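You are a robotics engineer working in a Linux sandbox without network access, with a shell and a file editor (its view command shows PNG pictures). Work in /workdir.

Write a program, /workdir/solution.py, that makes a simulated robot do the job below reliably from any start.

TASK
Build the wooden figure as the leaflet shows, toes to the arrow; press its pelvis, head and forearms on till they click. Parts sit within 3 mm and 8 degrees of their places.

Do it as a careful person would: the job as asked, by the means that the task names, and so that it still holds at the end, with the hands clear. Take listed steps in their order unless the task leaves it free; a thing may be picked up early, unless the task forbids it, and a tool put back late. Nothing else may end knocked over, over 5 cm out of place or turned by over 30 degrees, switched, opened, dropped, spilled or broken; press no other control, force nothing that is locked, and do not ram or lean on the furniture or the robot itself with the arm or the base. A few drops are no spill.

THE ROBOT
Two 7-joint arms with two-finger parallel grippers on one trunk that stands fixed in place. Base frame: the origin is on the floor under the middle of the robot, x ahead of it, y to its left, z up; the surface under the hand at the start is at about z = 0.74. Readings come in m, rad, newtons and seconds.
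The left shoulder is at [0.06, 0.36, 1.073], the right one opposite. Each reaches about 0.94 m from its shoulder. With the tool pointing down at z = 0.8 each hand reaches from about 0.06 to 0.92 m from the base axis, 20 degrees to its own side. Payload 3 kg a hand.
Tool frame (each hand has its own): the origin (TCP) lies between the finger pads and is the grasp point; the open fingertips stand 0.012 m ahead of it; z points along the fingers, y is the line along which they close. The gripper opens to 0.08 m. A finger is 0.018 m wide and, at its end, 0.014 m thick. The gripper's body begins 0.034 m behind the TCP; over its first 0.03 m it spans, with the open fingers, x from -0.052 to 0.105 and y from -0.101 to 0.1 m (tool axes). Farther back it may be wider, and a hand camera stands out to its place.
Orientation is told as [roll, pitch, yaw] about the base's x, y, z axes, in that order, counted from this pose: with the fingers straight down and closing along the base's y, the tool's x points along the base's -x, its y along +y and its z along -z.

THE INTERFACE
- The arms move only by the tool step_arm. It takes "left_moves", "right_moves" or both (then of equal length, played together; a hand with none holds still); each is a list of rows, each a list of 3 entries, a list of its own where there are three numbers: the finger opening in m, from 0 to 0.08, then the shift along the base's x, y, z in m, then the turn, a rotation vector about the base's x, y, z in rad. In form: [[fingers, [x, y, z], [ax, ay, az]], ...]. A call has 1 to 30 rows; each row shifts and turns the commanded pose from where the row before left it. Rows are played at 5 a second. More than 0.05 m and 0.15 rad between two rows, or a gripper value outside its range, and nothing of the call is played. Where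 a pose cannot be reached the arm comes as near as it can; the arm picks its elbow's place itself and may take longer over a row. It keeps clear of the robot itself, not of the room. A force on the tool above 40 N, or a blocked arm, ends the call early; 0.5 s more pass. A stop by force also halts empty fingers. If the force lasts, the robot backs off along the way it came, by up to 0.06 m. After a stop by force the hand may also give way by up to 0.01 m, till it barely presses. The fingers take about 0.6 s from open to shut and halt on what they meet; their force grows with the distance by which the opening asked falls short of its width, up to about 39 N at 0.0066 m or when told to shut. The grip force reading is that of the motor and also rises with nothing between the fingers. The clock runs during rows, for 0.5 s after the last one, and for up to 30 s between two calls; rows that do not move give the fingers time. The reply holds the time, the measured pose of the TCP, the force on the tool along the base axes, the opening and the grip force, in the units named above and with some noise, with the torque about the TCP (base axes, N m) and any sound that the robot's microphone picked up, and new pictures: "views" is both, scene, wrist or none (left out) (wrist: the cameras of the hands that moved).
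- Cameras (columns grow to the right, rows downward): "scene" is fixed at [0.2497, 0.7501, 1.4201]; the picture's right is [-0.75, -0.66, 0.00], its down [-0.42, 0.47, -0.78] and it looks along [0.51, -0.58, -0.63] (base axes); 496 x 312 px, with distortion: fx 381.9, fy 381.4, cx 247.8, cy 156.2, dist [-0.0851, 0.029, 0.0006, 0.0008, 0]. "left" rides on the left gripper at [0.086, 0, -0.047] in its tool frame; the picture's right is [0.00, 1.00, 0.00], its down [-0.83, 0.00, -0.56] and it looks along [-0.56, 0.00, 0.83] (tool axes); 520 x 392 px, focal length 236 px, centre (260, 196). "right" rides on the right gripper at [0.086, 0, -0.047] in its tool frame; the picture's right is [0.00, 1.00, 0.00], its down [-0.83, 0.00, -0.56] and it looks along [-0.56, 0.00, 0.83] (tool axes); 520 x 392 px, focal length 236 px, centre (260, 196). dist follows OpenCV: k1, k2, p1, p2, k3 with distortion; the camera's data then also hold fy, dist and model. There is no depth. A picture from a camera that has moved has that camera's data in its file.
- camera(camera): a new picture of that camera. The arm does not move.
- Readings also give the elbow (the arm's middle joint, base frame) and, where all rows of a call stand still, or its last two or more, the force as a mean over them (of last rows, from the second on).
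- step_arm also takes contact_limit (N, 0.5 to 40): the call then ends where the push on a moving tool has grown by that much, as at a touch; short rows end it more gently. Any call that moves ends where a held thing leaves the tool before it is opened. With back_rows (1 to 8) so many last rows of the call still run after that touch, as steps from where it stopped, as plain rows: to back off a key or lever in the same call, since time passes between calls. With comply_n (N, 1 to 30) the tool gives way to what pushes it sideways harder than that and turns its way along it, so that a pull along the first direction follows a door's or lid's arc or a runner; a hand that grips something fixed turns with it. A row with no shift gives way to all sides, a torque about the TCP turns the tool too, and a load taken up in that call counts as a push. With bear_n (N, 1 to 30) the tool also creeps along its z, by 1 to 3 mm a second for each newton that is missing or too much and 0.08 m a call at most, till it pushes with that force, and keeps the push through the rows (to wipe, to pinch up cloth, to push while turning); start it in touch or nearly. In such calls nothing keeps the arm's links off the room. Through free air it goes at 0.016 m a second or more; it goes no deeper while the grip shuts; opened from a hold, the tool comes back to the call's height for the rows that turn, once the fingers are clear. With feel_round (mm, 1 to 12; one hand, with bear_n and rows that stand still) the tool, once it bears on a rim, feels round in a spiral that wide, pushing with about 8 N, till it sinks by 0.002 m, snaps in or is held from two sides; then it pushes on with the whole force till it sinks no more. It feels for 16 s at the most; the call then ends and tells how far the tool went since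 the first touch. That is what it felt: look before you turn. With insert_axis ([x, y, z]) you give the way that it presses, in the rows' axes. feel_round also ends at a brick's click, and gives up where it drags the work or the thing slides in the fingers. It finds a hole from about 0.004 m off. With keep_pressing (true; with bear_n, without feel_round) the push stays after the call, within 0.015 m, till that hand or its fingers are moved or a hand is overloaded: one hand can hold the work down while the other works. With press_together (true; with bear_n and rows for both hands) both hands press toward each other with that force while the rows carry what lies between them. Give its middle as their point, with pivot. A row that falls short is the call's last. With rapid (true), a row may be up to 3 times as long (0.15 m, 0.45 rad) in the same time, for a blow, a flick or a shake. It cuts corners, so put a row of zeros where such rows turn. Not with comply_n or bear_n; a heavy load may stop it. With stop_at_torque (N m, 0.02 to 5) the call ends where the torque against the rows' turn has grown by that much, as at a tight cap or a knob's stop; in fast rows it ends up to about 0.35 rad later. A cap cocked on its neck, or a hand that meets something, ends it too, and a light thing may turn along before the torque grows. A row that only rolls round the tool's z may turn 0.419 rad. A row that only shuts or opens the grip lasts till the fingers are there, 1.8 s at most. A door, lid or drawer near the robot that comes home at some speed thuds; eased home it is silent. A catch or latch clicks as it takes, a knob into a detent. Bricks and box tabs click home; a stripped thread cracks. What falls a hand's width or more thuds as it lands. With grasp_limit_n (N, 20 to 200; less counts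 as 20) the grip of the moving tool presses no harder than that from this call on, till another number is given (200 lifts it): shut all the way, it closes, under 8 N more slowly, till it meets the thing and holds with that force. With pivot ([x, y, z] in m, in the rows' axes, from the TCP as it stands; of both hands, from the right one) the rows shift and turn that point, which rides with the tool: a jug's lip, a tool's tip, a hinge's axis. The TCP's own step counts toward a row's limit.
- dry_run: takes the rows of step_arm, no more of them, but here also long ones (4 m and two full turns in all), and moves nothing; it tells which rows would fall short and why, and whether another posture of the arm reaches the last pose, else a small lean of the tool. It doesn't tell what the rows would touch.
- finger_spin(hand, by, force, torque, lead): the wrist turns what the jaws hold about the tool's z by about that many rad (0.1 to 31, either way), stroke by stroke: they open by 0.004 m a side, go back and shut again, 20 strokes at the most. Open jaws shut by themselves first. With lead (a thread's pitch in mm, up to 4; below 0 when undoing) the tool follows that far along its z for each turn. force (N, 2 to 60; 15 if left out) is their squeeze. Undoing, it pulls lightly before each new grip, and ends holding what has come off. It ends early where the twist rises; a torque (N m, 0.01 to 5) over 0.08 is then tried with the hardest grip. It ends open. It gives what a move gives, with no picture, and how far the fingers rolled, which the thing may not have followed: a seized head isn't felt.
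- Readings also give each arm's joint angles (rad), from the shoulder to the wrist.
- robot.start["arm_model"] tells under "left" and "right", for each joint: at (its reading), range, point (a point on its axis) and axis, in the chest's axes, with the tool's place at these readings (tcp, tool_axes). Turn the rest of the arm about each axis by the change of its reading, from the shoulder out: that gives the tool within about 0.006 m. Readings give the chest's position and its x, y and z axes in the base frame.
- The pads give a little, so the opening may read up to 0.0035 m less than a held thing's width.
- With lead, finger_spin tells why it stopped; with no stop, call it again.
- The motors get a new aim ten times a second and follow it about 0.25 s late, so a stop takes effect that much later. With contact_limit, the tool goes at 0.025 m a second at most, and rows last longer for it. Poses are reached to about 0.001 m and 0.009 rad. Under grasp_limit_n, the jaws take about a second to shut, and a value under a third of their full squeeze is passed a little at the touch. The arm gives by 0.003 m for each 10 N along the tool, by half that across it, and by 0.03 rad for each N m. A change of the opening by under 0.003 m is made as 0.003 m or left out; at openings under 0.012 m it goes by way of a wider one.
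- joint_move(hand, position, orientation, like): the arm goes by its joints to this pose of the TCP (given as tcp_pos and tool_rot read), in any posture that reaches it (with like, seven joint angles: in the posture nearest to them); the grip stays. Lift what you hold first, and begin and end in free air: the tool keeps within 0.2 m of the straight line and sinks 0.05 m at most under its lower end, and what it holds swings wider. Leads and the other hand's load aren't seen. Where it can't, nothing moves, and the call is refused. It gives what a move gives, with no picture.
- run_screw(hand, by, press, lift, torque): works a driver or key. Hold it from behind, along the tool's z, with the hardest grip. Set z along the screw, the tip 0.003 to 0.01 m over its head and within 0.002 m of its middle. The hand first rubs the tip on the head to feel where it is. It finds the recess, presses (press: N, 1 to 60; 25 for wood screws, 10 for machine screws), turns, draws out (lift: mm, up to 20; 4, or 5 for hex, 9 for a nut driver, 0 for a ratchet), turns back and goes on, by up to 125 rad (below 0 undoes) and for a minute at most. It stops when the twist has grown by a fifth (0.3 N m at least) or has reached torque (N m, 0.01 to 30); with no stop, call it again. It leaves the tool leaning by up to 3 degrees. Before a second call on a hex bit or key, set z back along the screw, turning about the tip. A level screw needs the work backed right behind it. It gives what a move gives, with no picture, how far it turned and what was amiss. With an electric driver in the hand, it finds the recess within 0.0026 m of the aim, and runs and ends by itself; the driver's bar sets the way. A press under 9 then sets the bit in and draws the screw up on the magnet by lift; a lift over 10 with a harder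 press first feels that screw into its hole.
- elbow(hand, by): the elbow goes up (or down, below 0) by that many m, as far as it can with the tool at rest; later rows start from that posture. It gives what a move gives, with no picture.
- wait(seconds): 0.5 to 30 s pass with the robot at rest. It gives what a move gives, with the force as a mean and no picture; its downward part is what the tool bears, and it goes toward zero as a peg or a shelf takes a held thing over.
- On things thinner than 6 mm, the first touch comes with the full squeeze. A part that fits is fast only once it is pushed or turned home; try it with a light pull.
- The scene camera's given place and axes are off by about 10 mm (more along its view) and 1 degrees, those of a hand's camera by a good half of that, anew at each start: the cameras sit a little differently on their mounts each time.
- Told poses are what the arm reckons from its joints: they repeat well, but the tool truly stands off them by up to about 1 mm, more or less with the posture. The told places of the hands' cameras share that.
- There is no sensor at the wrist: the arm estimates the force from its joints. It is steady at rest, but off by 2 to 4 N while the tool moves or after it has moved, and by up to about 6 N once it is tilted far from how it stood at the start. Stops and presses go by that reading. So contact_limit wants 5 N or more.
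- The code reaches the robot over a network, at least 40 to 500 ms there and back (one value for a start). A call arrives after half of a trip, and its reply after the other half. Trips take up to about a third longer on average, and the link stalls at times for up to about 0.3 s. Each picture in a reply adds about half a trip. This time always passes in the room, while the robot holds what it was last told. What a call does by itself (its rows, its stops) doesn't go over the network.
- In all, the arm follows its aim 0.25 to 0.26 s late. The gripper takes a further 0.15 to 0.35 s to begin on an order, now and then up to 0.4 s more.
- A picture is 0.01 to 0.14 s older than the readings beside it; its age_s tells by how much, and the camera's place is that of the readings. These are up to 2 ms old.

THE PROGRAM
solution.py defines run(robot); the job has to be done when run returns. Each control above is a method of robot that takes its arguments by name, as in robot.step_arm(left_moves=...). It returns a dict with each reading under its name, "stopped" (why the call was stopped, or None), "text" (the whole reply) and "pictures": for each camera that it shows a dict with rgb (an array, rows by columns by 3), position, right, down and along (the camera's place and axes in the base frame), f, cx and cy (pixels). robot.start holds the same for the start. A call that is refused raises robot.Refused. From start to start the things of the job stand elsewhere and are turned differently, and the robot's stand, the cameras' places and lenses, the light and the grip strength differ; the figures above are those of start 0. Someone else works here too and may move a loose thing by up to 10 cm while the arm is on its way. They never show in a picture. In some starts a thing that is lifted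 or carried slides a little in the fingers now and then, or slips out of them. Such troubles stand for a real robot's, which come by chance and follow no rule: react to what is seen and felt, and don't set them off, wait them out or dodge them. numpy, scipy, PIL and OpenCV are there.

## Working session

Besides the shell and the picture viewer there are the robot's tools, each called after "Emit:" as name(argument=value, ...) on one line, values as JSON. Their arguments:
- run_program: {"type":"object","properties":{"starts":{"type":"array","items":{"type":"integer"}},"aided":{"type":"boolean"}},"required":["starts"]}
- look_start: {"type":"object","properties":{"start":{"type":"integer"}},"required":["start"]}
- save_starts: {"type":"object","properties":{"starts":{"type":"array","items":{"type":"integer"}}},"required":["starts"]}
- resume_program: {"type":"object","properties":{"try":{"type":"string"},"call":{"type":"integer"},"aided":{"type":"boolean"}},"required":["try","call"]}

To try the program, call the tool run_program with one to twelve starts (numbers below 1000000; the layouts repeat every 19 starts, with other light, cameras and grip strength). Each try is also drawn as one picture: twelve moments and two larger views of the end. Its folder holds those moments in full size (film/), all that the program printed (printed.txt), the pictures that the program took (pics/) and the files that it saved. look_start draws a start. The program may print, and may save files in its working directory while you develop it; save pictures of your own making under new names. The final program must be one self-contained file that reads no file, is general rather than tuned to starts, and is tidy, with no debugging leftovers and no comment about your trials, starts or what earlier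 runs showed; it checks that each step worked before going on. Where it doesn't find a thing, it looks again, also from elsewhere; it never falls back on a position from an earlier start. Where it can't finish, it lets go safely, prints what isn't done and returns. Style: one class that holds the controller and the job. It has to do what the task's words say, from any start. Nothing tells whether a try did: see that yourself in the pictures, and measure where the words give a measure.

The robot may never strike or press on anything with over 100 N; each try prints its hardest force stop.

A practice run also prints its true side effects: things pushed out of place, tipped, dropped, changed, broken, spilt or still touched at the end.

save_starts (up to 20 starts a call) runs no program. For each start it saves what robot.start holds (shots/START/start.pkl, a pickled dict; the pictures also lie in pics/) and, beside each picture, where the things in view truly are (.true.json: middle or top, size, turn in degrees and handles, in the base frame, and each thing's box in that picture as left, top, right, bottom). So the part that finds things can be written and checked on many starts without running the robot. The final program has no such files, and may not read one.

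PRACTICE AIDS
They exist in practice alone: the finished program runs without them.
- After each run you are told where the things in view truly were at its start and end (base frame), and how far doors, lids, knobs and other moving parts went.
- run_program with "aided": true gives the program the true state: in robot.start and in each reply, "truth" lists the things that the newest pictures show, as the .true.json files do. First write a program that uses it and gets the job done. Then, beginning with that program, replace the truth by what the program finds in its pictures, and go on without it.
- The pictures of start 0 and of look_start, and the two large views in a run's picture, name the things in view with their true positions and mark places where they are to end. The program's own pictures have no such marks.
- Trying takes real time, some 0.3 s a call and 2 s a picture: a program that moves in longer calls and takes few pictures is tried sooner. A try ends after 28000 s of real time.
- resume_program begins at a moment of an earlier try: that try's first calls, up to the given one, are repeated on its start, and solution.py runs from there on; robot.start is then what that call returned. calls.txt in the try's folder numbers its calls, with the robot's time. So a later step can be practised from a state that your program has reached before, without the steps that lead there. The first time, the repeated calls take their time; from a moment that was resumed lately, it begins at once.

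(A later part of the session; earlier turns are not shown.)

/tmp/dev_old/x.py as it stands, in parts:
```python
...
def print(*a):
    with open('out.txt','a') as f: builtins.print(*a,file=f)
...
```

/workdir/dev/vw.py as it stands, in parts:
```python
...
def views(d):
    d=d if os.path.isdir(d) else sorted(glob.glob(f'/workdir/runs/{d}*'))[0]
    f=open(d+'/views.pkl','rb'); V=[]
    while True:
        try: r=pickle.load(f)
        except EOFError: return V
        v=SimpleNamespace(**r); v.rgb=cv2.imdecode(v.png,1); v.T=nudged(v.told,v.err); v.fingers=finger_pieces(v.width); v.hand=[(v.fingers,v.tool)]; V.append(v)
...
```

```bash
cd /workdir/dev; sed -n 301,600p job.py
```

```text
    def clear_round(self, part, works):
        """Move away a loose part near this one without which something works; tells whether there was one."""
        near = sorted(self.loose(part), key=lambda p: np.linalg.norm(middle_of(p) - middle_of(part)))[:4]
        return any(works(blockers) and any(self.set_aside(blocker) for blocker in blockers) for blockers in [[p] for p in near] + [near])

    def uncover(self, part, goals):
        return self.clear_round(part, lambda blockers: self.plan(part, goals, blockers))

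    def fetch(self, seat):
        """Take a part into a hand in such a way that it can go on the seat; gives the hand."""
        for _ in range(4):
            parts = [part for part in self.loose() if part.kind == seat.kind]
            plans = [plan for plan in (self.plan(part, goals_of(seat)) for part in parts) if plan]
            if plans:
                plan = min(plans, key=lambda plan: plan.cost)
                self.pick(plan)
                return plan.hand
            if not any(self.set_aside(part) or self.uncover(part, self.free_spots(part)) for part in parts):
                break
        self.in_doubt = True
        raise Stuck(f"no {seat.kind} can be taken")

    def empty_hands(self):
        """Draw the hands out of tight places and put down what they hold."""
        for hand, part in self.held.items():
            if part:
                self.fingers(hand, 0.0, 1)
                gone = not self.holds(hand)
                if gone or part.mounted and part is not self.base:
                    self.held[hand] = None
                    self.fingers(hand, part.width + 0.008, 4)
                if gone:
                    part.T, self.in_doubt = part.T if part.mounted else None, True
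            if self.way_out[hand] is not None:
                self.slide(hand, self.way_out[hand], step=0.005, contact_limit=20)
                self.way_out[hand] = None
        for hand, part in self.held.items():
            if part:
                self.put_down(hand, [table_goal(part.T, 0.0)] if part is self.base else self.free_spots(part))

    def persist(self, step, *arguments, tries=8):
        """Do a step; after each mishap empty the hands, find what has gone astray, and try again. Gives what is amiss, if anything."""
        for _ in range(tries):
            try:
                self.empty_hands()
                if self.in_doubt:
                    self.search()
                return step(*arguments)
            except (Stuck, self.robot.Refused) as mishap:
                amiss = str(mishap)
        return amiss

    # ---- the figure ----

    def crowds(self, part, sites, room=None):
        """Whether a loose part would be under the base at each site, or too near the figure to be gripped."""
        if room is None:
            room = 0.018 if part.kind in ROUND and abs(part.T[2, 2]) > 0.95 else 0.03
        return cKDTree(apply(part.T, SHAPES[part.kind].skin)[:, :2]).query(sites[..., :2])[0] < 0.068 + room

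    def shut_off(self, part):
        """Whether the figure, once it has grown as far as this part, would keep both arms from it."""
        poses, seats = {"base": facing(self.site)}, list(self.seats.values())
        seats = seats[:max(k for k, seat in enumerate(seats) if seat.kind == part.kind) + 1]
        for seat in seats[1:]:
            poses[seat.name] = poses[seat.carrier.name] @ seat.at
        points = np.vstack([self.fixtures] + [apply(poses[seat.name], SHAPES[seat.kind].skin) for seat in seats if seat.kind != part.kind])
        grasps = self.grasps(part, points)
        for grasp in grasps:
            grasp.after = shifted(grasp.tool, LIFT * Z)
        return not any(len(self.reachable(hand, grasps, points, cKDTree(points))) > 1 for hand in HANDS)

    def base_places(self, width):
        places = block(np.arange(self.front + 0.08, 0.76, 0.01), np.arange(-width, width, 0.01), [TABLE])
        return places[board_distance(self.boards, places) > 0.073]

    def move_base(self, place):
        """Stand the base at a place with its arrow toward the robot, in two goes if need be; tells whether it stands so."""
        goals = [table_goal(facing(place) @ turn(Z, yaw), 4 * abs(yaw) + 2 * bool(yaw)) for yaw in np.radians(np.arange(-180, 180, 30))]
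        for _ in range(4):
            shift, twist = gap(self.base.T, facing(place))
            if np.linalg.norm(shift) < 0.012 and abs(twist[2]) < 0.12:
                return True
            plan = self.plan(self.base, goals) or self.uncover(self.base, goals) and self.plan(self.base, goals)
            if not plan:
                break
            self.pick(plan)
            self.put_down(plan.hand, goals)
        return False

    def remove(self, part):
        """Set a part aside, and first what keeps the gripper from it; tells whether that was possible."""
        return self.set_aside(part) or self.uncover(part, self.free_spots(part)) and self.set_aside(part)

    def make_way(self, part):
        """Move the base aside if it keeps the arms from a good grip on a part."""
        def cost(base_pose):
            stood, self.base.T = self.base.T, base_pose
            plan = self.plan(part, self.free_spots(part))
            self.base.T = stood
            return plan.grasp.cost if plan else 100

        places, enough = self.base_places(0.5), cost(None) + 1.5
        places = places[cKDTree(self.obstacles(self.base)[:, :2]).query(places[:, :2])[0] > 0.078]
        while len(places) and cost(self.base.T) > enough:
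            place = places[np.linalg.norm(places - self.site, axis=1).argmin()]
            if cost(facing(place)) < enough:
                self.move_base(place)
            places = places[np.linalg.norm(places - place, axis=1) > 0.035]

    def set_base(self):
        """Clear a site where both hands can work, fetch forward what the figure would shut off, and stand the base there."""
        if self.base.T is None:
            self.lose(self.base, "can't be found")
        places = self.base_places(0.15)
        cost = 2 * abs(places[:, 0] - 0.6) + 3 * abs(places[:, 1]) + 0.08 * sum(self.crowds(part, places) for part in self.loose())
        while np.isfinite(cost.min(initial=np.inf)):
            self.site = places[cost.argmin()]
            awkward = [part for part in sorted(self.loose(), key=lambda part: part.T[0, 3])
                       if self.crowds(part, self.site) or behind(middle_of(part), self.site, 0.4) and self.shut_off(part)]
            for part in [part for part in awkward if not self.set_aside(part, 3.0)]:
                self.make_way(part)
                self.remove(part)
            if not any(self.crowds(part, self.site, 0.008) for part in self.loose()) and self.move_base(self.site):
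                return
            cost[np.linalg.norm(places - self.site, axis=1) < 0.025] = np.inf
        raise Stuck("the base can't be stood in reach")

    def tool_over(self, hand, seat, height, aside=(0, 0, 0)):
        """The tool pose that holds its part so high over the seat, shifted and turned aside if need be."""
        return home_of(seat) @ pose([*aside[:2], height]) @ turn(Z, seat.spin + aside[2]) @ inv(self.held[hand].grip)

    def over_seat(self, hand, seat):
        """Where the held part's hole is, seen from its seat."""
        return (inv(home_of(seat)) @ self.tool(hand) @ self.held[hand].grip)[:3, 3]

    def sink(self, hand, seat, height, step):
        """Push the held part along its pin down to a height, giving way to the pin; tells whether it got there freely."""
        goal = shifted(self.tool(hand), (height - self.over_seat(hand, seat)[2]) * home_of(seat)[:3, 2])
        return not self.slide(hand, goal, step=step, contact_limit=9, comply_n=2)["stopped"]

    def thread(self, hand, seat):
        """Slip the held part over the tip of its pin and on as far as the hand may go, feeling for the hole if need be."""
        way, carrier, tip = self.way_to(hand, goals_of(seat)), seat.carrier.part, apply(seat.at, seat.pin * Z)
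        part, seat.spin, views = self.held[hand], way.goal.spin, self.views_from(hand, way)
        deepest = max(way.height, 0.003) if seat.kind in CLICKING else way.height
        self.measure_mounted(carrier, views)
        turns = [(0, 0, 1), (0, 0, -1)] * (seat.kind in ("pelvis", "chest"))
        for aside in np.array([(0, 0, 0), (0, 0, 0), *turns, (1, 0, 0), (-1, 0, 0), (0, 1, 0), (0, -1, 0)]) * [0.0015, 0.0015, 0.09]:
            if np.linalg.norm((inv(part.grip) - inv(part.taken))[:3, 3]) > 0.009:
                raise Stuck(f"the {seat.kind} has slid too far in the fingers")
            self.way_out[hand] = self.tool_over(hand, seat, way.goal.hover)
            self.measure_mounted(carrier, views + [self.look(hand, self.tool_over(hand, seat, seat.pin + 0.014))], tip)
            self.slide(hand, self.tool_over(hand, seat, seat.pin + 0.003, aside), step=0.005)
            if self.sink(hand, seat, seat.pin - 0.007, 0.0008) and deepest < seat.pin - 0.008:
                self.sink(hand, seat, deepest, 0.003)
            self.look(hand)
            *off, height = self.over_seat(hand, seat)
            if np.hypot(*off) < 0.0035 and height < seat.pin - 0.005:
                return
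            self.slide(hand, shifted(self.tool(hand), (seat.pin + 0.014 - height) * home_of(seat)[:3, 2]), step=0.005)
            views = [self.look(hand, T) for T in way.viewpoints]
        raise Stuck(f"the {seat.kind} doesn't go on its pin")

    def press(self, hand, seat, clicks):
        """Press the held part home, harder each time, till so many clicks have been heard in all."""
        rows = [[0.0, list(-0.0006 * home_of(seat)[:3, 2]), [0, 0, 0]]] * 14
        for force in (12, 22, 32):
            yielding = {"comply_n": 2} if seat.kind != "forearm" else {}
            self.call("step_arm", **{hand + "_moves": rows}, contact_limit=force, **yielding)
            if self.clicks >= clicks:
                return

    def assume(self, seat, part):
        seat.part, part.mounted, part.T = part, True, home_of(seat) @ turn(Z, seat.spin)

    def confirm(self, seat, *views):
        """Whether a seat's part is seen on it, in these views or in new ones; if not, it counts as gone astray."""
        part = seat.part
        if views and self.sits(part, views) or self.sits(part, self.views_of(middle_of(part), 2, 0.5)):
            return True
        seat.part, part.mounted, part.T = None, False, None
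        return False

    def mount(self, seat):
        """Put a part on its seat and see that it sits there; one that has gone astray may have slid on by itself."""
        astray = [part for part in self.parts if part.kind == seat.kind and part.T is None]
        if astray and not seat.part:
            self.assume(seat, astray[0])
        if seat.part and self.confirm(seat):
            return
        hand = self.fetch(seat)
        part, clicks = self.held[hand], self.clicks
        self.thread(hand, seat)
        self.assume(seat, part)
        if seat.kind in CLICKING:
            self.press(hand, seat, clicks + 1)
        if not self.confirm(seat, self.let_go(hand)):
            self.lose(part, "doesn't sit on its pin")

    def fasten(self):
        """Press the clicking parts again, the last one first, till each of them has been heard to take."""
        seats = [seat for seat in self.seats.values() if seat.kind in CLICKING and seat.part]
        for seat in seats[::-1]:
            plan = self.clicks < len(seats) and self.plan(seat.part, None)
            if plan:
                self.grip(plan)
                self.press(plan.hand, seat, len(seats))
                self.let_go(plan.hand)
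        if self.clicks < len(seats):
            raise Stuck("no click was heard")

    def foot_angle(self, seat):
        """Look at a foot on its rod and tell by how much its toes are turned outward."""
        views = self.views_of(apply(home_of(seat), [0, -0.01, 0.008]), 2, 0.9)
        self.measure_mounted(self.base, views)
        self.find_spin(seat.part, views)
        return (seat.side * gap(home_of(seat), seat.part.T)[1][2] + 1.2) % (2 * np.pi) - 1.2

    def stroke(self, seat, start, end, ignored=()):
        """The best way to turn a foot with a fingertip against its side or, where there is no room, on its instep; or None."""
        points, side, way = self.obstacles(seat.part, *ignored), seat.side, np.sign(start - end)
        tree, choices = cKDTree(points), []
        for on_top, opening, tilt, flip in itertools.product((False, True), (0.03, 0.06), (0.3, 0.5), (1, -1)):
            reach = opening / 2 + 0.007
            place = [side * reach, -0.022, 0.0101] if on_top else [side * way * (reach + 0.017), -0.028, 0.0025 + 0.009 * np.sin(tilt)]
            touch = backed(frame(place, [0, np.sin(tilt), -np.cos(tilt)], flip * Y), 0.012)
            angles = np.linspace(start, end - 0.35 * way, 4) if on_top else np.linspace(start + 0.2 * way, end, 4)
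            arc = [home_of(seat) @ turn(Z, side * angle) @ touch for angle in angles]
            chain = [backed(arc[0], 0.05), *arc, backed(arc[-1], 0.05)]
            room = self.gripper_room(chain, opening, points).min()
            for hand in HANDS if room > 0.002 else ():
                (posture,), (cost,) = self.reach(hand, [chain], tree)
                choices.append((cost + 9 * on_top + 0.5 * self.parked(hand) - 50 * room, hand, posture, chain, opening, on_top))
        return min((choice for choice in choices if np.isfinite(choice[0])), key=lambda choice: choice[0], default=None)

    def nudge(self, seat, start, end):
        """Turn a foot on its rod from one angle to another."""
        while not (stroke := self.stroke(seat, start, end)):
            if not self.clear_round(self.base, lambda blockers: self.stroke(seat, start, end, blockers)):
                raise Stuck(f"the {seat.name} can't be reached")
        (_, hand, posture, chain, opening, on_top), side, way = stroke, seat.side, np.sign(start - end)
        self.travel(hand, chain[0], posture)
        self.fingers(hand, opening, 1)
        self.way_out[hand] = chain[0]
        if self.slide(hand, backed(chain[1], 0.004 * on_top), step=0.005, contact_limit=9)["stopped"]:
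            raise Stuck(f"a finger met something on its way to the {seat.name}")
        self.way_out[hand] = chain[-1]
        self.slide(hand, *[backed(T, -0.0012 * on_top) for T in chain[1:-1]], step=0.004)
        self.slide(hand, shifted(chain[-2], 0.002 * side * way * home_of(seat)[:3, 0] * (not on_top)), chain[-1], step=0.008)
        self.way_out[hand] = None

    def square(self, seat):
        """Turn a foot till its toes point the arrow's way."""
        aim, angle = 0.02, self.foot_angle(seat)
        for _ in range(6):
            if abs(angle) < 0.06:
                return
            end = max(aim, angle - 1.2) if angle > 0 else 0.0
            self.nudge(seat, angle, end)
            before, angle = angle, self.foot_angle(seat)
            if end == aim and before > 0 and abs(angle) < 0.2:
                aim += 0.01 - angle
        raise Stuck(f"the {seat.name} doesn't turn to the arrow")

    def steps(self):
        """What is to be done, in order: the words for it, the method and its seats, and whether all later steps need it."""
        squaring = [(f"turn the {hand} foot to the arrow", self.square, [self.seats[hand + " foot"]], False) for hand in HANDS]
        steps = [("stand the base in reach", self.set_base, [], True)]
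        for seat in list(self.seats.values())[1:]:
            steps += squaring * (seat.kind == "pelvis") + [(f"put the {seat.name} on", self.mount, [seat], True)]
            steps += [step for step in squaring if step[2][0] is seat]
            steps += [(f"press the {seat.name} home", self.fasten, [], False)] * (seat.kind in CLICKING)
        return steps

    def build(self, first=0):
        if not first:
            self.explore()
            self.in_doubt = any(part.T is None for part in self.parts)
        for self.step, (words, method, seats, needed) in list(enumerate(self.steps()))[first:]:
            amiss = self.persist(method, *seats, tries=8 if needed else 3)
            if amiss:
                print(f"Not done: {words} ({amiss}).")
                if needed:
                    break
        self.in_doubt = False
        for hand in HANDS:
            self.persist(self.park, hand, tries=2)
```

```bash
cd /workdir/dev; cat harness.py vw.py label.py label2.py train.py; ls ../runs; du -sh ../runs ../lab; df -h /workdir | tail -1
```

```text
"""dev wrapper: logs everything, saves views and per-step states"""
import re, sys, os, time, pickle, traceback, builtins
import job, sight, find, motion
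from job import *
np.set_printoptions(precision=1,suppress=True,linewidth=200)
NAMES={'figure base':'base','figure foot':'foot','figure shin':'shin','knee ball':'knee','figure thigh':'thigh','waist ball':'waist','figure chest':'chest','figure neck':'neck','upper arm':'upper arm','figure pelvis':'pelvis','figure head':'head','figure forearm':'forearm'}
def log(*a):
    with open('out.txt','a') as f: builtins.print(*a,file=f)
mm=lambda v:np.asarray(v)*1000
def stuck_init(self,*a): Exception.__init__(self,*a); log('!! STUCK',*a,'@',traceback.extract_stack()[-2].name)
Stuck.__init__=stuck_init
_fit=sight.fit; LAST={'fit':(0,0,0)}
def fit_spy(*a,**k): r=_fit(*a,**k); LAST['fit']=r; return r
sight.fit=job.fit=fit_spy
def sh(): return f'sh{LAST["fit"][1]:.2f}/{LAST["fit"][2]}'
class Dev(Job):
    tries=8
    def __init__(s,robot,saved=None):
        if saved: s.__dict__.update(saved); s.robot=robot; s.state.update(robot.start); s.patch()
        else: super().__init__(robot); s.n=0
        s.nv=0; s.vf=open('views.pkl','wb'); s.t0=time.time()
    def patch(s):
        for k,v in vars(Job(SimpleNamespace(start=s.state))).items(): s.__dict__.setdefault(k,v)
        for k,t in figure_seats().items():
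            if k!='base': s.seats[k].at,s.seats[k].pin,s.seats[k].spins=t.at,t.pin,t.spins
    def steps(s): return super().steps()[:int(open('/workdir/dev/last.txt').read())+1 if os.path.exists('/workdir/dev/last.txt') else None]
    def persist(s,step,*a,**k):
        if step==s.park: return super().persist(step,*a,**k)
        log(f'== step {s.step} {s.steps()[s.step][0]} c{s.n} t{s.state["time"]:.1f} real{time.time()-s.t0:.0f}')
        d={k:v for k,v in s.__dict__.items() if k not in('robot','vf')}; d['state']={k:v for k,v in s.state.items() if k!='pictures'}
        pickle.dump(d,open(f'state{s.step}.pkl','wb'))
        return super().persist(step,*a,tries=min(s.tries,k['tries']))
    def call(s,control,**a):
        try: r=super().call(control,**a)
        except s.robot.Refused as e: log('   refused',control,str(e)[:260],'from',np.round(s.joints(a['hand']),2).tolist() if 'hand' in a else '','like',np.round(a.get('like',0),2).tolist()); raise
        s.n+=1
        with open('joints.pkl','ab') as f: pickle.dump(dict(n=s.n,control=control,args=a,text=r['text'],time=r['time'],q={h:s.joints(h) for h in HANDS},tool={h:s.tool(h) for h in HANDS}),f)
        ex=[l for l in r['text'].split('\n') if not l.startswith(('left_','right_','time','chest','stop')) and 'joints allow' not in l and 'hardest press' not in l]
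        hs=[h for h in HANDS if h+'_moves' in a or a.get('hand')==h]
        if r['stopped'] or ex or a.get('contact_limit',0)>10:
            log(f"   c{s.n} {control} lim={a.get('contact_limit')}",re.sub(r'stopped in |the force on the tool|\(\w+ hand\)','',str(r['stopped']))[:70],ex,*[f"{h[0]} F{np.array(r[h+'_contact_force'])} p{mm(r[h+'_tcp_pos'])}" for h in hs])
        return r
    def look(s,hand,*g,**k):
        s.state.pop('pictures',None)
        try: return super().look(hand,*g,**k)
        finally:
            p=s.state.get('pictures',{}).get(hand)
            if p is not None:
                part=s.held[hand]; pickle.dump(dict(png=cv2.imencode('.png',p['rgb'])[1],told=told_camera(p),err=s.mount_error[hand],f=p['f'],centre=np.array([p['cx'],p['cy']])-0.5,tool=s.tool(hand),width=s.width(hand),side=hand,call=s.n,step=getattr(s,'step',-1),
                    held=(part.kind,part.grip) if part else None,held_number=part.number if part else None,numbers=[q.number for q in s.standing()],mounted=[q.mounted for q in s.standing()],
                    tools={h:(s.tool(h),s.width(h),(s.held[h].kind,s.held[h].grip) if s.held[h] else None) for h in HANDS},
                    bodies=[(q.kind,q.T) for q in s.standing()],boards=s.boards,truth=s.state.get('truth')),s.vf); s.vf.flush(); s.nv+=1
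    def terr(s,part,T=None):
        T=part.T if T is None else T
        if T is None: return ''
        c=np.vstack([p.corners for p in SHAPES[part.kind].pieces]); c=apply(T,(c.min(0)+c.max(0))/2)
        ts=[t for t in s.state.get('truth') or [] if NAMES.get(t['name'])==part.kind]
        if not ts: return ''
        t=min(ts,key=lambda t:np.linalg.norm(c-t['centre'])); return f"err{mm(c-t['centre'])} tilt{np.degrees(np.arccos(T[2,2].clip(-1,1))):.0f}/{t['tilt']} yaw{np.degrees(np.arctan2(T[1,0],T[0,0])):.0f}/{t['yaw']:.0f}"
    def measure_grip(s,hand,view,settling):
        p=s.held[hand]; g=p.grip
        try: super().measure_grip(hand,view,settling)
        finally:
            m=SHAPES[p.kind].middle; d=mm(apply(p.grip,m)-apply(g,m)); a=np.degrees(gap(g,p.grip)[1])
            if abs(d).max()>0.5 or abs(a).max()>1 or LAST['fit'][1]<0.7: log(f'   v{s.nv} grip {p.kind} d{d} a{a}',sh(),s.terr(p,view.tool@p.grip))
    def measure_mounted(s,p,views,tip=None):
        g=p.T
        try: super().measure_mounted(p,views,tip)
        finally: log(f'   v{s.nv-1} carrier {p.kind} d{mm(p.T[:3,3]-g[:3,3])} a{np.degrees(gap(g,p.T)[1])}',sh(),s.terr(p))
    def recognise(s,p,views):
        g=p.T; super().recognise(p,views); m=SHAPES[p.kind].middle; log(f'   v{s.nv-1} see {p.kind} d{mm(apply(p.T,m)-apply(g,m))}',sh(),s.terr(p))
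    def sits(s,p,views):
        r=super().sits(p,views); log(f'   v{s.nv-1} sits {p.kind} {r} d{mm(gap(p.T,LAST["fit"][0])[0])}',sh(),s.terr(p)); return r
    def take_stock(s,views):
        super().take_stock(views); log(f'v{s.nv} stock missing',[p.kind for p in s.parts if p.T is None],'lying',[p.kind for p in s.standing() if p.T[2,2]<0.95 and not p.mounted])
    def explore(s):
        super().explore(); log('scene',np.round([s.front,s.back,s.end],2).tolist(),len(s.boards),*[mm(e) for e in s.mount_error.values()])
        pickle.dump({'T':[p.T for p in s.parts]}|{k:getattr(s,k) for k in ('boards','fixtures','front','back','end')}|{'start':{k:v for k,v in s.robot.start.items() if k not in('pictures','truth')}},open('scene.pkl','wb'))
    def grip(s,plan):
        g=plan.grasp; log(f'c{s.n} grip {plan.part.kind} {plan.hand} at{mm(plan.part.T[:3,3])} tilt{np.degrees(np.arccos(-g.tool[2,2].clip(-1,1))):.0f} w{mm(g.width):.0f}+{mm(g.opening-g.width):.0f} cost{plan.cost:.1f}'); super().grip(plan)
    def put_down(s,hand,goals):
        p=s.held[hand]; super().put_down(hand,goals); log(f'   put {p.kind} at{mm(p.T[:3,3])} z{p.T[2,2]:.2f}',sh())
    def over_seat(s,hand,seat):
        r=super().over_seat(hand,seat); log(f'   v{s.nv-1} c{s.n} over seat {mm(r)} pin{mm(seat.pin):.0f} F{np.array(s.state[hand+"_contact_force"])}'); return r
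    def foot_angle(s,seat):
        a=super().foot_angle(seat); log(f'   v{s.nv-1} foot angle {np.degrees(a):.1f}',sh(),s.terr(seat.part)); return a
    def nudge(s,seat,a,b): log(f'   nudge {np.degrees(a):.1f} -> {np.degrees(b):.1f}'); super().nudge(seat,a,b)
class Boot(Dev):
    """data collection: trusts priors and truth where the net is not trained yet"""
    doubt=least=-1; tries=3
    def measure_grip(s,hand,view,settling):
        p=s.held[hand]; g=p.grip; super().measure_grip(hand,view,settling)
        if LAST['fit'][1]<0.85 and not (settling and 0<(p.grip-g)[2,3]<0.003): p.grip=g
    def lose(s,p,why):
        if 'was put' in why or ('figure' in why and sum(q.mounted for q in s.parts)>1): log('   (ignored)',why); return
        super().lose(p,why)
    def sits(s,p,views): return super().sits(p,views) or not s.straying
    def mount(s,seat): s.straying=any(p.kind==seat.kind and p.T is None for p in s.parts); super().mount(seat)
    def fetch(s,seat): s.straying=False; return super().fetch(seat)
    def foot_angle(s,seat):
        super().foot_angle(seat); home=home_of(seat); best=None
        for t in s.state['truth']:
            if t['name']=='figure foot':
                T=pose(home[:3,3])@turn(Z,np.radians(t['yaw'])); e=np.linalg.norm(apply(T,[0,-0.0125,0.0075])-t['centre'])
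                if best is None or e<best[0]: best=(e,T)
        seat.part.T=best[1]; a=seat.side*gap(home,best[1])[1][2]; log(f'      true {np.degrees(a):.1f} e{mm(best[0]):.1f}'); return a
def run(robot,cls=Dev):
    first,saved=0,None
    if os.path.exists('/workdir/dev/resume.txt'):
        r,first=open('/workdir/dev/resume.txt').read().split(); first=int(first); saved=pickle.load(open(f'/workdir/runs/{r}/state{first}.pkl','rb'))
    d=cls(robot,saved)
    try: d.build(first); builtins.print('done',d.n,d.nv,d.state['time'])
    except Exception as e: log(traceback.format_exc()[-900:]); builtins.print('failed',repr(e))
def boot(robot): run(robot,Boot)
"""usage: vw.py RUN 'indices' [size] : crops of logged views with overlays and net maps"""
from data import *
from show import sheet
from net import segment
def views(d):
    d=d if os.path.isdir(d) else sorted(glob.glob(f'/workdir/runs/{d}*'))[0]
    f=open(d+'/views.pkl','rb'); V=[]
    while True:
        try: r=pickle.load(f)
        except EOFError: return V
        v=SimpleNamespace(**r); v.rgb=cv2.imdecode(v.png,1); v.T=nudged(v.told,v.err); v.fingers=finger_pieces(v.width); v.hand=[(v.fingers,v.tool)]; V.append(v)
def allbodies(v): return v.bodies+([(v.held[0],v.tool@v.held[1])] if v.held else [])
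def mapimg(m): return np.dstack([m[STEEL]//2+m[DISC]//2,m[WOOD]-np.minimum(m[WOOD],m[HOLE])//1+0*m[0],np.maximum(m[HOLE],m[STEEL])])
if __name__=='__main__':
    V=views(sys.argv[1]); ims=[]; r=int(sys.argv[3]) if len(sys.argv)>3 else 80; maps=len(sys.argv)>4
    for i in eval(sys.argv[2]):
        v=V[i]; c=project(v,apply(v.tool,[0,0,0.012]))[0] if r<196 else np.array([260,196])
        x0,y0=np.clip(c-r,0,np.maximum([520-2*r,392-2*r],0)).astype(int); box=(x0,y0,x0+2*r,y0+2*r); sc=400/(2*r)
        im=np.ascontiguousarray(overlay(v,allbodies(v),sc,box)); cv2.putText(im,str(i),(3,15),0,0.5,(0,0,255),1); ims.append(im)
        if maps: ims.append(cv2.resize(mapimg(segment(v.rgb))[y0:y0+2*r,x0:x0+2*r],None,fx=sc,fy=sc))
    sheet(ims,4,'/workdir/v/a.png')
from data import *
IGN=255
def hull_mask(v,pts,m,grow=0):
    px,d=project(v,pts)
    if d.min()<0.006:
        if d.max()<0.006: return
        px=px[d>=0.006]
    h=cv2.convexHull(np.clip((px+0.5)*2-0.5,-4000,4000).astype(np.float32))
    h=np.round(h*8).astype(np.int32); cv2.fillConvexPoly(m,h,1,shift=3); cv2.polylines(m,[h],True,1,2+2*grow,shift=3)
def render(v,bodies,ignore=(),boards=()):
    """2x label map; ignore = point sets whose hulls are don't-care"""
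    m=np.zeros((784,1040),np.uint8); lab=m.copy()
    for k,T in bodies:
        for p in SHAPES[k].pieces: hull_mask(v,apply(T,p.corners),m)
    B=[(SHAPES[k].pieces,T) for k,T in bodies]+[(v.fingers,v.tool)]
    for y0 in range(0,784,196):
      for x0 in range(0,1040,260):
        r,c=np.nonzero(m[y0:y0+196,x0:x0+260]); r+=y0; c+=x0
        if len(r):
            mat,_,_=cast(v,(np.column_stack([c,r])+0.5)/2-0.5,B); lab[r,c]=np.where(mat==FINGER,IGN,mat)
    f=np.zeros_like(m)
    for p in v.fingers: hull_mask(v,apply(v.tool,p.corners),f)
    g=np.zeros_like(m)
    for pts in ignore: hull_mask(v,pts,g)
    lab[(g>0)&(lab==0)]=IGN; lab[(g>0)&(lab>=DISC)]=IGN
    g[:]=0
    for pts in boards: hull_mask(v,pts,g)
    if g.any():
        L=np.log(cv2.GaussianBlur(v.rgb.astype(np.float32),(0,0),0.7)[...,0]+12); med=cv2.medianBlur(np.clip(L*45,0,255).astype(np.uint8),21)/45
        odd=cv2.dilate((abs(L-med)>0.2).astype(np.uint8),np.ones((3,3)))
        near=cv2.dilate(((lab>0)&(lab<IGN)).astype(np.uint8),np.ones((13,13)))
        lab[(g>0)&(lab==0)&(near==0)&(cv2.resize(odd,None,fx=2,fy=2,interpolation=0)>0)]=IGN
    return lab
def board_box(t,inset=0.008):
    s=np.array(t['size'])/2-inset
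    return apply(pose([*t['centre'][:2],0])@turn(Z,np.radians(t['yaw'])),block([-s[0],s[0]],[-s[1],s[1]],[0.748,0.757]))
def spots(v,bodies):
    out=[]
    for k,T in bodies:
        P=SHAPES[k].pieces
        for p in ([P[0],P[1],P[4],P[5]] if k=='base' else [P[0]]+[p for p in P if p.material==STEEL]):
            px,d=project(v,apply(T,p.centre))
            if d>0.03 and in_picture(v,px): out.append([*px,p.radius*v.f/d,d])
    return np.array(out).reshape(-1,4)
def save(name,items):
    os.makedirs('/workdir/lab',exist_ok=True)
    np.save(f'/workdir/lab/{name}_rgb.npy',np.array([i[0] for i in items])); np.save(f'/workdir/lab/{name}_lab.npy',np.array([i[1] for i in items]))
    pickle.dump([i[2] for i in items],open(f'/workdir/lab/{name}_spots.pkl','wb'))
def find_boards(V):
    xs,ys=np.arange(0.25,1.1,0.002),np.arange(-0.7,0.7,0.002); G=block(xs,ys,[0.748]).reshape(len(xs),-1,3); n=np.zeros(G.shape[:2]); k=n.copy()
    for v in V:
        px,d=project(v,G); t,b,_=colours(v.rgb); ok=(d>0)&(np.linalg.norm(G-v.T[:3,3],axis=2)<0.55)
        n+=ok*sample((t|b).astype(np.uint8),px); k+=ok*sample(b.astype(np.uint8),px)
    m=cv2.morphologyEx(((k>0.5*n)&(k>1)).astype(np.uint8),cv2.MORPH_OPEN,np.ones((5,5))); out=[]
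    for c in cv2.findContours(m,cv2.RETR_EXTERNAL,1)[0]:
        if cv2.contourArea(c)*4>12000:
            p=cv2.boxPoints(cv2.minAreaRect(c)); out.append(np.column_stack([0.25+0.002*p[:,1],-0.7+0.002*p[:,0]]))
    return out
def prism(p,z0,z1,inset=0.0):
    p=p-unit(p-p.mean(0))*inset
    return np.vstack([np.column_stack([p,np.full(4,z)]) for z in (z0,z1)])
if __name__=='__main__':
    for d in RUNS[int(sys.argv[1])::2]:
        t0=time.time(); V,tr=load(d); known=[t for t in tr if t['name'] in NAMES]
        B=[truth_pose(t) for t in known if t['tilt']<5]
        ign=[ball(np.array(t['centre'])*1000,max(t['size'])*500+4)/1000 for t in known if t['tilt']>=5]
        ign=[np.column_stack([p[:,:2],np.clip(p[:,2],0.74,0.782)]) for p in ign]
        bs=find_boards([v for v in V if v.survey]); boards=[prism(p,0.748,0.757,0.012) for p in bs]
        nf=sum(k=='forearm' for k,_ in B); print(d,nf,[(p.mean(0).round(3).tolist(),(1000*np.linalg.norm(np.diff(p[:3],axis=0),axis=1)).round().tolist()) for p in bs],[t['centre'][:2] for t in known if 'forearm' in t['name']])
        items=[]
        for v in V:
            lab=render(v,B,ign,boards)
            if nf<2:
                p=min(bs,key=lambda p:p[:,1].mean()); g=np.zeros_like(lab); hull_mask(v,prism(p,0.748,0.822,0.02),g)
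                lab[(g>0)&(lab==0)&(cv2.resize(cv2.erode(colours(v.rgb)[1].astype(np.uint8),np.ones((3,3))),None,fx=2,fy=2,interpolation=0)==0)]=IGN
            items.append((v.rgb,lab,spots(v,B)))
        save(os.path.basename(d),items)
from label import *
BAD=[]
def relabel(v,B,boards,pegs,held=None):
    """per-view refined labels; badly fitting bodies become don't-care"""
    keep=[];ign=[]
    for i,(k,T) in enumerate(B):
        px,dp=project(v,apply(T,SHAPES[k].skin[::5]))
        if not (in_picture(v,px,-5)&(dp>0)).any(): continue
        O=[(SHAPES[a].pieces,b) for j,(a,b) in enumerate(B) if j!=i]
        Tv,sh,n=fit(k,T,[v],O,[0.0005,0.0005,0.0001],[0.001,0.001,0.002],axes=v.T[:3,:3],search=0.002)
        if k in('base','pelvis','chest','upper arm') and n>12:
            p,nn,m=outline(v,SHAPES[k].pieces,Tv,O); ok=(m==WOOD)|(m==DISC)|(m==PRINT); n=ok.sum()
            if n>12:
                px,dp=project(v,apply(Tv,p[ok])); off,cl=find_edges(v,px,nn[ok],m[ok],3.0); sh=((cl>0)&(abs(off)<1.2+0.0007*v.f/dp)).mean()
        if n>12 and sh<0.6: ign.append((k,T)); BAD.append((k,round(np.linalg.norm(v.T[:3,3]-T[:3,3]),1)))
        keep.append((k,Tv))
    lab=render(v,keep,[],boards); g=np.zeros_like(lab)
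    for k,T in ign:
        for p in SHAPES[k].pieces:
            if k!='base' or p.material==STEEL: hull_mask(v,apply(T,p.centre+(p.corners-p.centre)+0.002*unit(p.corners-p.centre)),g,3)
    lab[g>0]=IGN
    return lab,len(ign),len(keep)
if __name__=='__main__':
    for d in RUNS[int(sys.argv[2])::2]:
        V,tr=load(d); seg(V,sys.argv[1]); B=pickle.load(open(d+'/bodies.pkl','rb'))
        boards=[apply(T,block([0.008-h[0],h[0]-0.008],[0.008-h[1],h[1]-0.008],[0,0.009])) for T,h in find_scenery([v for v in V if v.survey])[1]]
        R=[relabel(v,B,boards,[]) for v in V]; print(d[-2:],len(B),sum(r[1] for r in R),sum(r[2] for r in R),flush=True)
        save(os.path.basename(d),[(v.rgb,r[0],spots(v,B)) for v,r in zip(V,R)])
    import collections; print(collections.Counter(BAD).most_common(25))
import numpy as np, cv2, glob, pickle, sys, time, os
cv2.setNumThreads(1)
LAYERS=[('-',3,10),('-',10,10),('v',10,14),('-',14,14),('v',14,20),('v',20,20),('v',20,20),('^',20,20),('^',20,14),('^',14,10),('^',10,10),('-',10,6)]
F=np.float32
def features(rgb):
    L=np.log(rgb.astype(F)+8); return np.stack([1.5*(L[...,1]-4.4),5*(L[...,0]-L[...,1])-1,3*(L[...,1]-L[...,2])-1])
def cols(x):
    C,B,H,W=x.shape; p=np.zeros((C,B,H+2,W+2),F); p[:,:,1:-1,1:-1]=x; c=np.empty((9,C,B,H,W),F)
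    for k in range(9): c[k]=p[:,:,k//3:k//3+H,k%3:k%3+W]
    return c.reshape(9*C,-1)
def pool(x): x=x[:,:,::2]+x[:,:,1::2]; return (x[...,::2]+x[...,1::2])
def up(x): return x.repeat(2,3).repeat(2,2)
def forward(P,x,keep=None):
    skips=[]
    for i,((op,ci,co),(W,b)) in enumerate(zip(LAYERS,P)):
        if op=='v': skips.append(x); x=pool(x)*F(0.25)
        if op=='^': x=up(x)+skips.pop()
        c=cols(x); y=W@c; y+=b[:,None]; x=y.reshape(co,*x.shape[1:])
        if i<len(P)-1: x=np.maximum(x,F(0.1)*x)
        if keep is not None: keep.append((c,x))
    return x
def backward(P,keep,g):
    G=[None]*len(P); skips=[]
    for i in range(len(P)-1,-1,-1):
        op,ci,co=LAYERS[i]; c,y=keep[i]; W=P[i][0]
        if i<len(P)-1: g=g*((y>0)*F(0.9)+F(0.1))
        gf=g.reshape(co,-1); G[i]=((c@gf.T).T,gf.sum(1))
        if i==0: break
        g=(W.reshape(co,9,ci)[:,::-1].transpose(2,1,0).reshape(ci,9*co)@cols(g)).reshape(ci,*g.shape[1:])
        if op=='^': skips.append(g); g=pool(g)
        if op=='v': g=up(g*F(0.25))+skips.pop()
    return G
def softmax(z): e=np.exp(z-z.max(0)); return e/e.sum(0)
def segment(P,rgb):
    x=features(cv2.copyMakeBorder(rgb,0,8,0,8,cv2.BORDER_REFLECT))[:,None]
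    return softmax(forward(P,x))[:,0,:392,:520]
S=96
class Data:
    def __init__(s,names,seed):
        s.rng=np.random.default_rng(seed); s.items=[]
        for n in names:
            R=np.load(n+'_rgb.npy',mmap_mode='r'); L=np.load(n+'_lab.npy',mmap_mode='r'); sp=pickle.load(open(n+'_spots.pkl','rb'))
            s.items+=[(np.asarray(R[i]),np.asarray(L[i]),sp[i]) for i in range(len(R))]
        s.spots=np.array([[i,*p] for i,it in enumerate(s.items) for p in it[2]])
        w=1/np.maximum(s.spots[:,4],0.1)**2; s.cum=np.cumsum(w/w.sum()); s.hard=[]
    def crop(s):
        r=s.rng; u=r.random()
        if u<0.68: i,x,y,rad,d=s.spots[min(np.searchsorted(s.cum,r.random()),len(s.cum)-1)]; c=np.array([x,y])+r.normal(0,10+0.45*rad,2)
        elif u<0.82 and s.hard: i,*c=s.hard[r.integers(len(s.hard))]; c=np.array(c)+r.normal(0,12,2)
        else: i=r.integers(len(s.items)); c=r.uniform([30,30],[490,362])
        rgb,lab,_=s.items[int(i)]; c=np.clip(c,20,[500,372])
        if r.random()<0.5: k=1; a=r.integers(4)*np.pi/2; c=np.floor(c)+0.5
        else: k=np.exp(r.uniform(-0.4,0.2)); a=r.uniform(0,6.283)
        A=k*np.array([[np.cos(a),-np.sin(a)],[np.sin(a),np.cos(a)]])*[r.choice([-1,1]),1]
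        im=cv2.warpAffine(rgb,np.column_stack([A,c-A@np.full(2,(S-1)/2)]),(S,S),flags=cv2.INTER_CUBIC|cv2.WARP_INVERSE_MAP,borderMode=cv2.BORDER_REFLECT).astype(F)
        lb=cv2.warpAffine(lab,np.column_stack([A,2*c+0.5-A@np.full(2,(2*S-1)/2)]),(2*S,2*S),flags=cv2.INTER_NEAREST|cv2.WARP_INVERSE_MAP,borderValue=255)
        if r.random()<0.3: im=cv2.GaussianBlur(im,(0,0),r.uniform(0.3,0.9))
        elif r.random()<0.15: im=im+r.uniform(0,0.7)*(im-cv2.GaussianBlur(im,(0,0),1))
        im=np.maximum(im,0)/F(128); im=im**F(np.exp(r.normal(0,0.08)))*(128*np.exp(r.normal(0,0.2)+r.normal(0,0.035,3))).astype(F)
        g=im.mean(2,keepdims=True); im=g+(im-g)*F(np.exp(r.normal(0,0.06)))
        if r.random()<0.5: im+=r.standard_normal((S,S,1),F)*F(r.uniform(0,3))+r.standard_normal((S,S,3),F)*F(r.uniform(0,2))
        t=np.stack([cv2.resize((lb==m).astype(F),(S,S),interpolation=cv2.INTER_AREA) for m in range(6)])
        ok=t.sum(0)>0.99; top=t.argmax(0).astype(np.uint8); K=np.ones((5,5),np.uint8)
        edge=cv2.dilate(top,K)!=cv2.erode(top,K)
        w=ok*(0.6+1.5*edge+2*cv2.dilate((t[2]+t[3]>0.2).astype(np.uint8),K))
        return features(np.clip(im,0,255)),t,w.astype(F),(i,A,c)
def quant(P):
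    out=[]
    for W,b in P:
        s=np.maximum(abs(W).max(1,keepdims=True),1e-4)/31; s=s.astype(np.float16).astype(F); out.append(((np.round(W/s)*s).astype(F),b))
    return out
if __name__=='__main__':
    out,steps,lr0,init=sys.argv[1],int(sys.argv[2]),float(sys.argv[3]),sys.argv[4]
    names=[n[:-8] for n in sorted(glob.glob('/workdir/lab/*_rgb.npy')) if 'start44' not in n and 'start27' not in n]
    D=Data(names,int(time.time())); print(len(D.items),len(D.spots),flush=True); rng=np.random.default_rng(0)
    P=pickle.load(open(init,'rb')) if init!='-' else [((rng.standard_normal((co,9*ci))*np.sqrt((1.0 if op=='^' or co==6 else 2)/(9*ci))).astype(F),np.zeros(co,F)) for op,ci,co in LAYERS]
    P=[[W.copy(),b.copy()] for W,b in P]; M=[[0*a for a in p] for p in P]; Q=[[0*a for a in p] for p in P]; run=0; t0=time.time(); B=6; norm=None
    for step in range(1,steps+1):
        G=[[0*a for a in p] for p in P]; Pq=quant(P) if step>0.8*steps else P
        for _ in range(B):
            x,t,w,(i,A,c)=D.crop(); keep=[]; p=softmax(forward(Pq,x[:,None],keep))[:,0]
            l=w*(t*np.log((t+1e-6)/(p+1e-6))).sum(0); run+=l.mean()/B
            bad=cv2.blur(l,(7,7))
            if bad.max()>1.2 and step>500:
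                yy,xx=np.unravel_index(bad.argmax(),bad.shape); D.hard.append((i,*(c+A@(np.array([xx,yy])-(S-1)/2)))); D.hard=D.hard[-3000:]
            for a,g in zip(G,backward(Pq,keep,((p-t)*w/F(S*S*B))[:,None])): a[0]+=g[0]; a[1]+=g[1]
        n=np.sqrt(sum((a**2).sum() for g in G for a in g)); norm=n if norm is None else 0.98*norm+0.02*min(n,3*norm); k=F(min(1,2*norm/n))
        lr=lr0*min(step/200,1)*(0.01+0.99*min(1,(1-step/steps)/0.7))
        for p,g,m,q in zip(P,G,M,Q):
            for j in range(2):
                m[j]=0.9*m[j]+F(0.1)*k*g[j]; q[j]=0.99*q[j]+F(0.01)*(k*g[j])**2
                p[j]-=(F(lr)*(m[j]/F(1-0.9**step)/(np.sqrt(q[j]/F(1-0.99**step))+F(1e-8))+(F(0.03)*p[j] if j==0 else 0))).astype(F)
        if step%500==0: print(step,round(run/500,4),int(time.time()-t0),flush=True); run=0; pickle.dump(P,open(out,'wb'))
    pickle.dump(quant(P),open(out,'wb'))
002_start0
003_start0
004_start5
005_start5
006_start19
006_start20
006_start21
006_start23
006_start24
006_start27
006_start29
006_start32
006_start34
006_start35
007_start7
008_start7
009_start38
010_start39
010_start40
010_start41
010_start42
010_start43
010_start44
010_start45
010_start46
010_start47
010_start48
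011_start38
012_start49
013_start50
014_start57
015_start57
016_start57
017_start57
018_start52
018_start55
018_start56
019_start58
019_start60
020_start60
021_start60
022_start58
023_start62
023_start65
023_start67
023_start69
2.2G	../runs
890M	../lab
/dev/vda        252G  4.5G   77G   6% /
```

```bash
cd /workdir/dev; export OPENBLAS_NUM_THREADS=1; cat data.py show.py; cat > /tmp/a1.py <<'E'
import sys; sys.path.insert(0,'/workdir/dev')
from vw import *
for r in ['019_start60','023_start62','023_start65','023_start67','023_start69']:
    V=views(r); print(r,len(V),[i for i,v in enumerate(V) if v.held and v.held[0]=='pelvis'])
    seen={}
    for v in V:
        for t in v.truth or []:
            seen.setdefault(t['name'],t)
    if r.endswith('60'):
        for k,t in seen.items(): print(t)
E
python3 /tmp/a1.py
```

```text
from find import *
from collect import unpack,NAMES
import pickle,glob,os,sys,time
np.set_printoptions(precision=2,suppress=True,linewidth=200)
def mkview(r,hand,err=np.zeros(6)):
    p=r['pictures'][hand]; told=told_camera(p)
    v=SimpleNamespace(side=hand,rgb=p['rgb'],told=told,T=nudged(told,err),f=p['f'],centre=np.array([p['cx'],p['cy']])-0.5,
        tool=pose(r[hand+'_tcp_pos'],Rotation.from_euler('xyz',r[hand+'_tool_rot']).as_matrix()@TOOL_DOWN),fingers=finger_pieces(r[hand+'_grip_width'])); v.hand=[(v.fingers,v.tool)]; return v
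def load(d):
    """views (survey flagged) and truth of a collection run"""
    old=not os.path.exists(d+'/data.pkl')
    L=pickle.load(open(d+('/log.pkl' if old else '/data.pkl'),'rb'))
    if not old: L=[unpack(r) for r in L]
    V=[mkview(r,h) for r in L[1:] for h in r['pictures']]
    ns=16 if old else 12 if '009_' in d else 14 if '010_' in d else 16
    for i,v in enumerate(V): v.survey=i<ns
    cf=d+'/cal.pkl'
    if not os.path.exists(cf):
        t=time.time(); c={h:calibrate([v for v in V if v.survey and v.side==h]) for h in HANDS}; pickle.dump(c,open(cf,'wb'))
        print(d,round(time.time()-t,1),*[f'{c[h][0]*1000} {c[h][1]*1000:.2f}' for h in HANDS])
    c=pickle.load(open(cf,'rb'))
    for v in V: v.T=nudged(v.told,c[v.side][0])
    truth={}
    for r in L:
        for t in r.get('truth',[]):
            k=next((k for k in truth if k[0]==t['name'] and np.linalg.norm(np.subtract(k[1],t['centre']))<0.004),(t['name'],tuple(t['centre']))); truth[k]=t
    return V,list(truth.values())
NAMES['figure forearm']='forearm'
def truth_pose(t):
    k=NAMES[t['name']]; R=turn(Z,np.radians(t['yaw'])); c=np.array(t['centre'])
    z=TABLE+(0.008 if t['foot_top_z'][0]>0.744 else 0)
    T=pose([c[0],c[1],z])@R
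    if k=='foot': T=T@pose([0,0.0125,0])
    return k,T
RUNS=sorted(glob.glob('/workdir/runs/006_*')+glob.glob('/workdir/runs/009_*')+glob.glob('/workdir/runs/010_*'))
COL=np.array([[0,0,0],[0,255,0],[255,0,0],[0,255,255],[255,0,255],[0,0,255],[255,255,0]])
def overlay(v,bodies,sc=3,box=None):
    im=v.rgb; x0,y0,x1,y1=box or (0,0,520,392)
    im=cv2.resize(im[y0:y1,x0:x1],None,fx=sc,fy=sc,interpolation=cv2.INTER_CUBIC)
    for i,(k,T) in enumerate(bodies):
        p,n,m=outline(v,SHAPES[k].pieces,T,[(SHAPES[a].pieces,b) for j,(a,b) in enumerate(bodies) if j!=i])
        for uv,mm in zip(project(v,apply(T,p))[0],m):
            u=((uv-[x0,y0]+0.5)*sc).astype(int); cv2.rectangle(im,tuple(u-1),tuple(u),tuple(int(c) for c in COL[mm]),-1)
    return im[...,::-1]
def seg(V,net):
    import train
    P=pickle.load(open(net,'rb'))
    for v in V:
        p=train.segment(P,v.rgb); p[WOOD]+=p[HOLE]; v.maps=(p*255).clip(0,255).astype(np.uint8); v.clear=clear_mask(v)
if __name__=='__main__':
    for d in RUNS: load(d)
import sys,pickle,cv2,numpy as np
def sheet(ims,cols,out,sc=1):
    ims=[cv2.resize(i,None,fx=sc,fy=sc,interpolation=cv2.INTER_CUBIC) for i in ims]
    H=max(i.shape[0] for i in ims);W=max(i.shape[1] for i in ims)
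    rows=(len(ims)+cols-1)//cols; S=np.zeros((rows*H,cols*W,3),np.uint8)
    for k,i in enumerate(ims): S[k//cols*H:k//cols*H+i.shape[0],k%cols*W:k%cols*W+i.shape[1]]=i
    cv2.imwrite(out,S)
if __name__=='__main__':
    L=pickle.load(open(sys.argv[1]+'/log.pkl','rb')); ims=[]
    for a in sys.argv[4:]:
        for c,p in L[int(a)]['pictures'].items():
            im=p['rgb'][:,:,::-1].copy(); cv2.putText(im,a,(3,15),0,0.5,(0,0,255),1); ims.append(im)
    sheet(ims,int(sys.argv[2]),'/workdir/v/a.png',float(sys.argv[3]))
019_start60 210 [18, 19, 20, 108, 109, 110, 111, 112, 113, 114, 115, 116, 117, 118, 119, 120, 121, 122, 123, 124, 125, 126, 127, 128, 129, 130, 131, 132, 133, 134, 135, 136, 140, 141, 142, 143, 144]
{'name': 'figure base', 'centre': [0.535, 0.093, 0.832], 'size': [0.136, 0.136, 0.184], 'yaw': 96.0, 'tilt': 0, 'foot_top_z': [0.74, 0.924]}
{'name': 'figure foot', 'centre': [0.385, 0.021, 0.747], 'size': [0.02, 0.045, 0.015], 'yaw': 13.0, 'tilt': 0, 'foot_top_z': [0.74, 0.755]}
{'name': 'figure shin', 'centre': [0.602, 0.3, 0.777], 'size': [0.02, 0.02, 0.058], 'yaw': -13.0, 'tilt': 0, 'foot_top_z': [0.748, 0.806]}
{'name': 'knee ball', 'centre': [0.366, 0.199, 0.747], 'size': [0.018, 0.018, 0.014], 'yaw': -178.0, 'tilt': 0, 'foot_top_z': [0.74, 0.754]}
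{'name': 'figure thigh', 'centre': [0.389, 0.095, 0.769], 'size': [0.024, 0.024, 0.058], 'yaw': -68.0, 'tilt': 0, 'foot_top_z': [0.74, 0.798]}
{'name': 'waist ball', 'centre': [0.337, -0.177, 0.748], 'size': [0.026, 0.026, 0.017], 'yaw': -86.0, 'tilt': 0, 'foot_top_z': [0.74, 0.757]}
{'name': 'figure chest', 'centre': [0.748, -0.175, 0.77], 'size': [0.101, 0.032, 0.06], 'yaw': -74.0, 'tilt': 0, 'foot_top_z': [0.74, 0.8]}
{'name': 'figure neck', 'centre': [0.67, -0.069, 0.746], 'size': [0.017, 0.017, 0.012], 'yaw': 110.0, 'tilt': 0, 'foot_top_z': [0.74, 0.752]}
{'name': 'upper arm', 'centre': [0.306, 0.104, 0.77], 'size': [0.018, 0.018, 0.061], 'yaw': 124.0, 'tilt': 0, 'foot_top_z': [0.74, 0.801]}
{'name': 'figure pelvis', 'centre': [0.571, -0.038, 0.75], 'size': [0.052, 0.029, 0.127], 'yaw': -106.0, 'tilt': 96, 'foot_top_z': [0.728, 0.771]}
{'name': 'figure head', 'centre': [0.653, -0.377, 0.753], 'size': [0.029, 0.029, 0.041], 'yaw': -104.0, 'tilt': 92, 'foot_top_z': [0.734, 0.773]}
023_start62 254 [128, 129, 130, 131, 132, 133, 134, 135, 136, 137, 138, 139, 140, 141, 142, 143, 144, 145, 146, 147, 148, 149, 150, 151, 152, 153, 154, 155, 156, 157, 158, 159, 160, 161, 162, 163, 164, 168, 169, 170, 171, 172, 173, 174, 175, 176, 177, 178, 179, 180, 181, 182, 183, 184]
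023_start65 281 [144, 145, 146, 147, 148, 149, 150, 151, 152, 153, 154, 155, 156, 157, 158, 159, 160, 161, 162, 163, 164, 165, 166, 167, 168, 169, 170, 171, 172, 173, 174, 175, 176, 177, 178, 179, 180, 184, 185, 186, 187, 188]
023_start67 224 [106, 107, 108, 109, 110, 111, 112, 113, 114, 115, 116, 117, 118, 119, 120, 121, 122, 123, 124, 125, 126, 127, 128, 129, 130, 131, 132, 133, 134, 135, 136, 137, 138, 139, 140, 141, 142, 146, 147, 148, 149, 150, 151, 152, 153, 154, 155, 156, 157, 158, 159, 160, 161, 162, 163, 164, 165, 166, 167, 168, 169, 170, 171, 172, 173, 174, 175, 176, 177, 178, 179, 180, 181, 182, 186, 187, 188, 189, 190, 191, 192, 193, 194, 195, 196, 197, 198, 199, 200, 201, 202, 203, 204, 205, 206, 207, 208, 209, 210, 211, 212, 213, 214, 215, 216, 217, 218, 219, 220, 221, 222]
023_start69 268 [118, 119, 120, 121, 122, 123, 124, 125, 126, 127, 128, 129, 130, 131, 132, 133, 134, 135, 136, 137, 138, 139, 140, 141, 142, 143, 144, 145, 146, 147, 148, 149, 150, 151, 152, 153, 154, 158, 159, 160, 161, 162, 163, 164, 165, 166, 167, 168, 169, 170, 171, 172, 173, 174, 175, 176, 177, 178, 179, 180, 181, 182, 183, 184, 185, 186, 187, 188, 189, 190, 191, 192, 193, 194, 198, 199, 200, 201, 202]
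```

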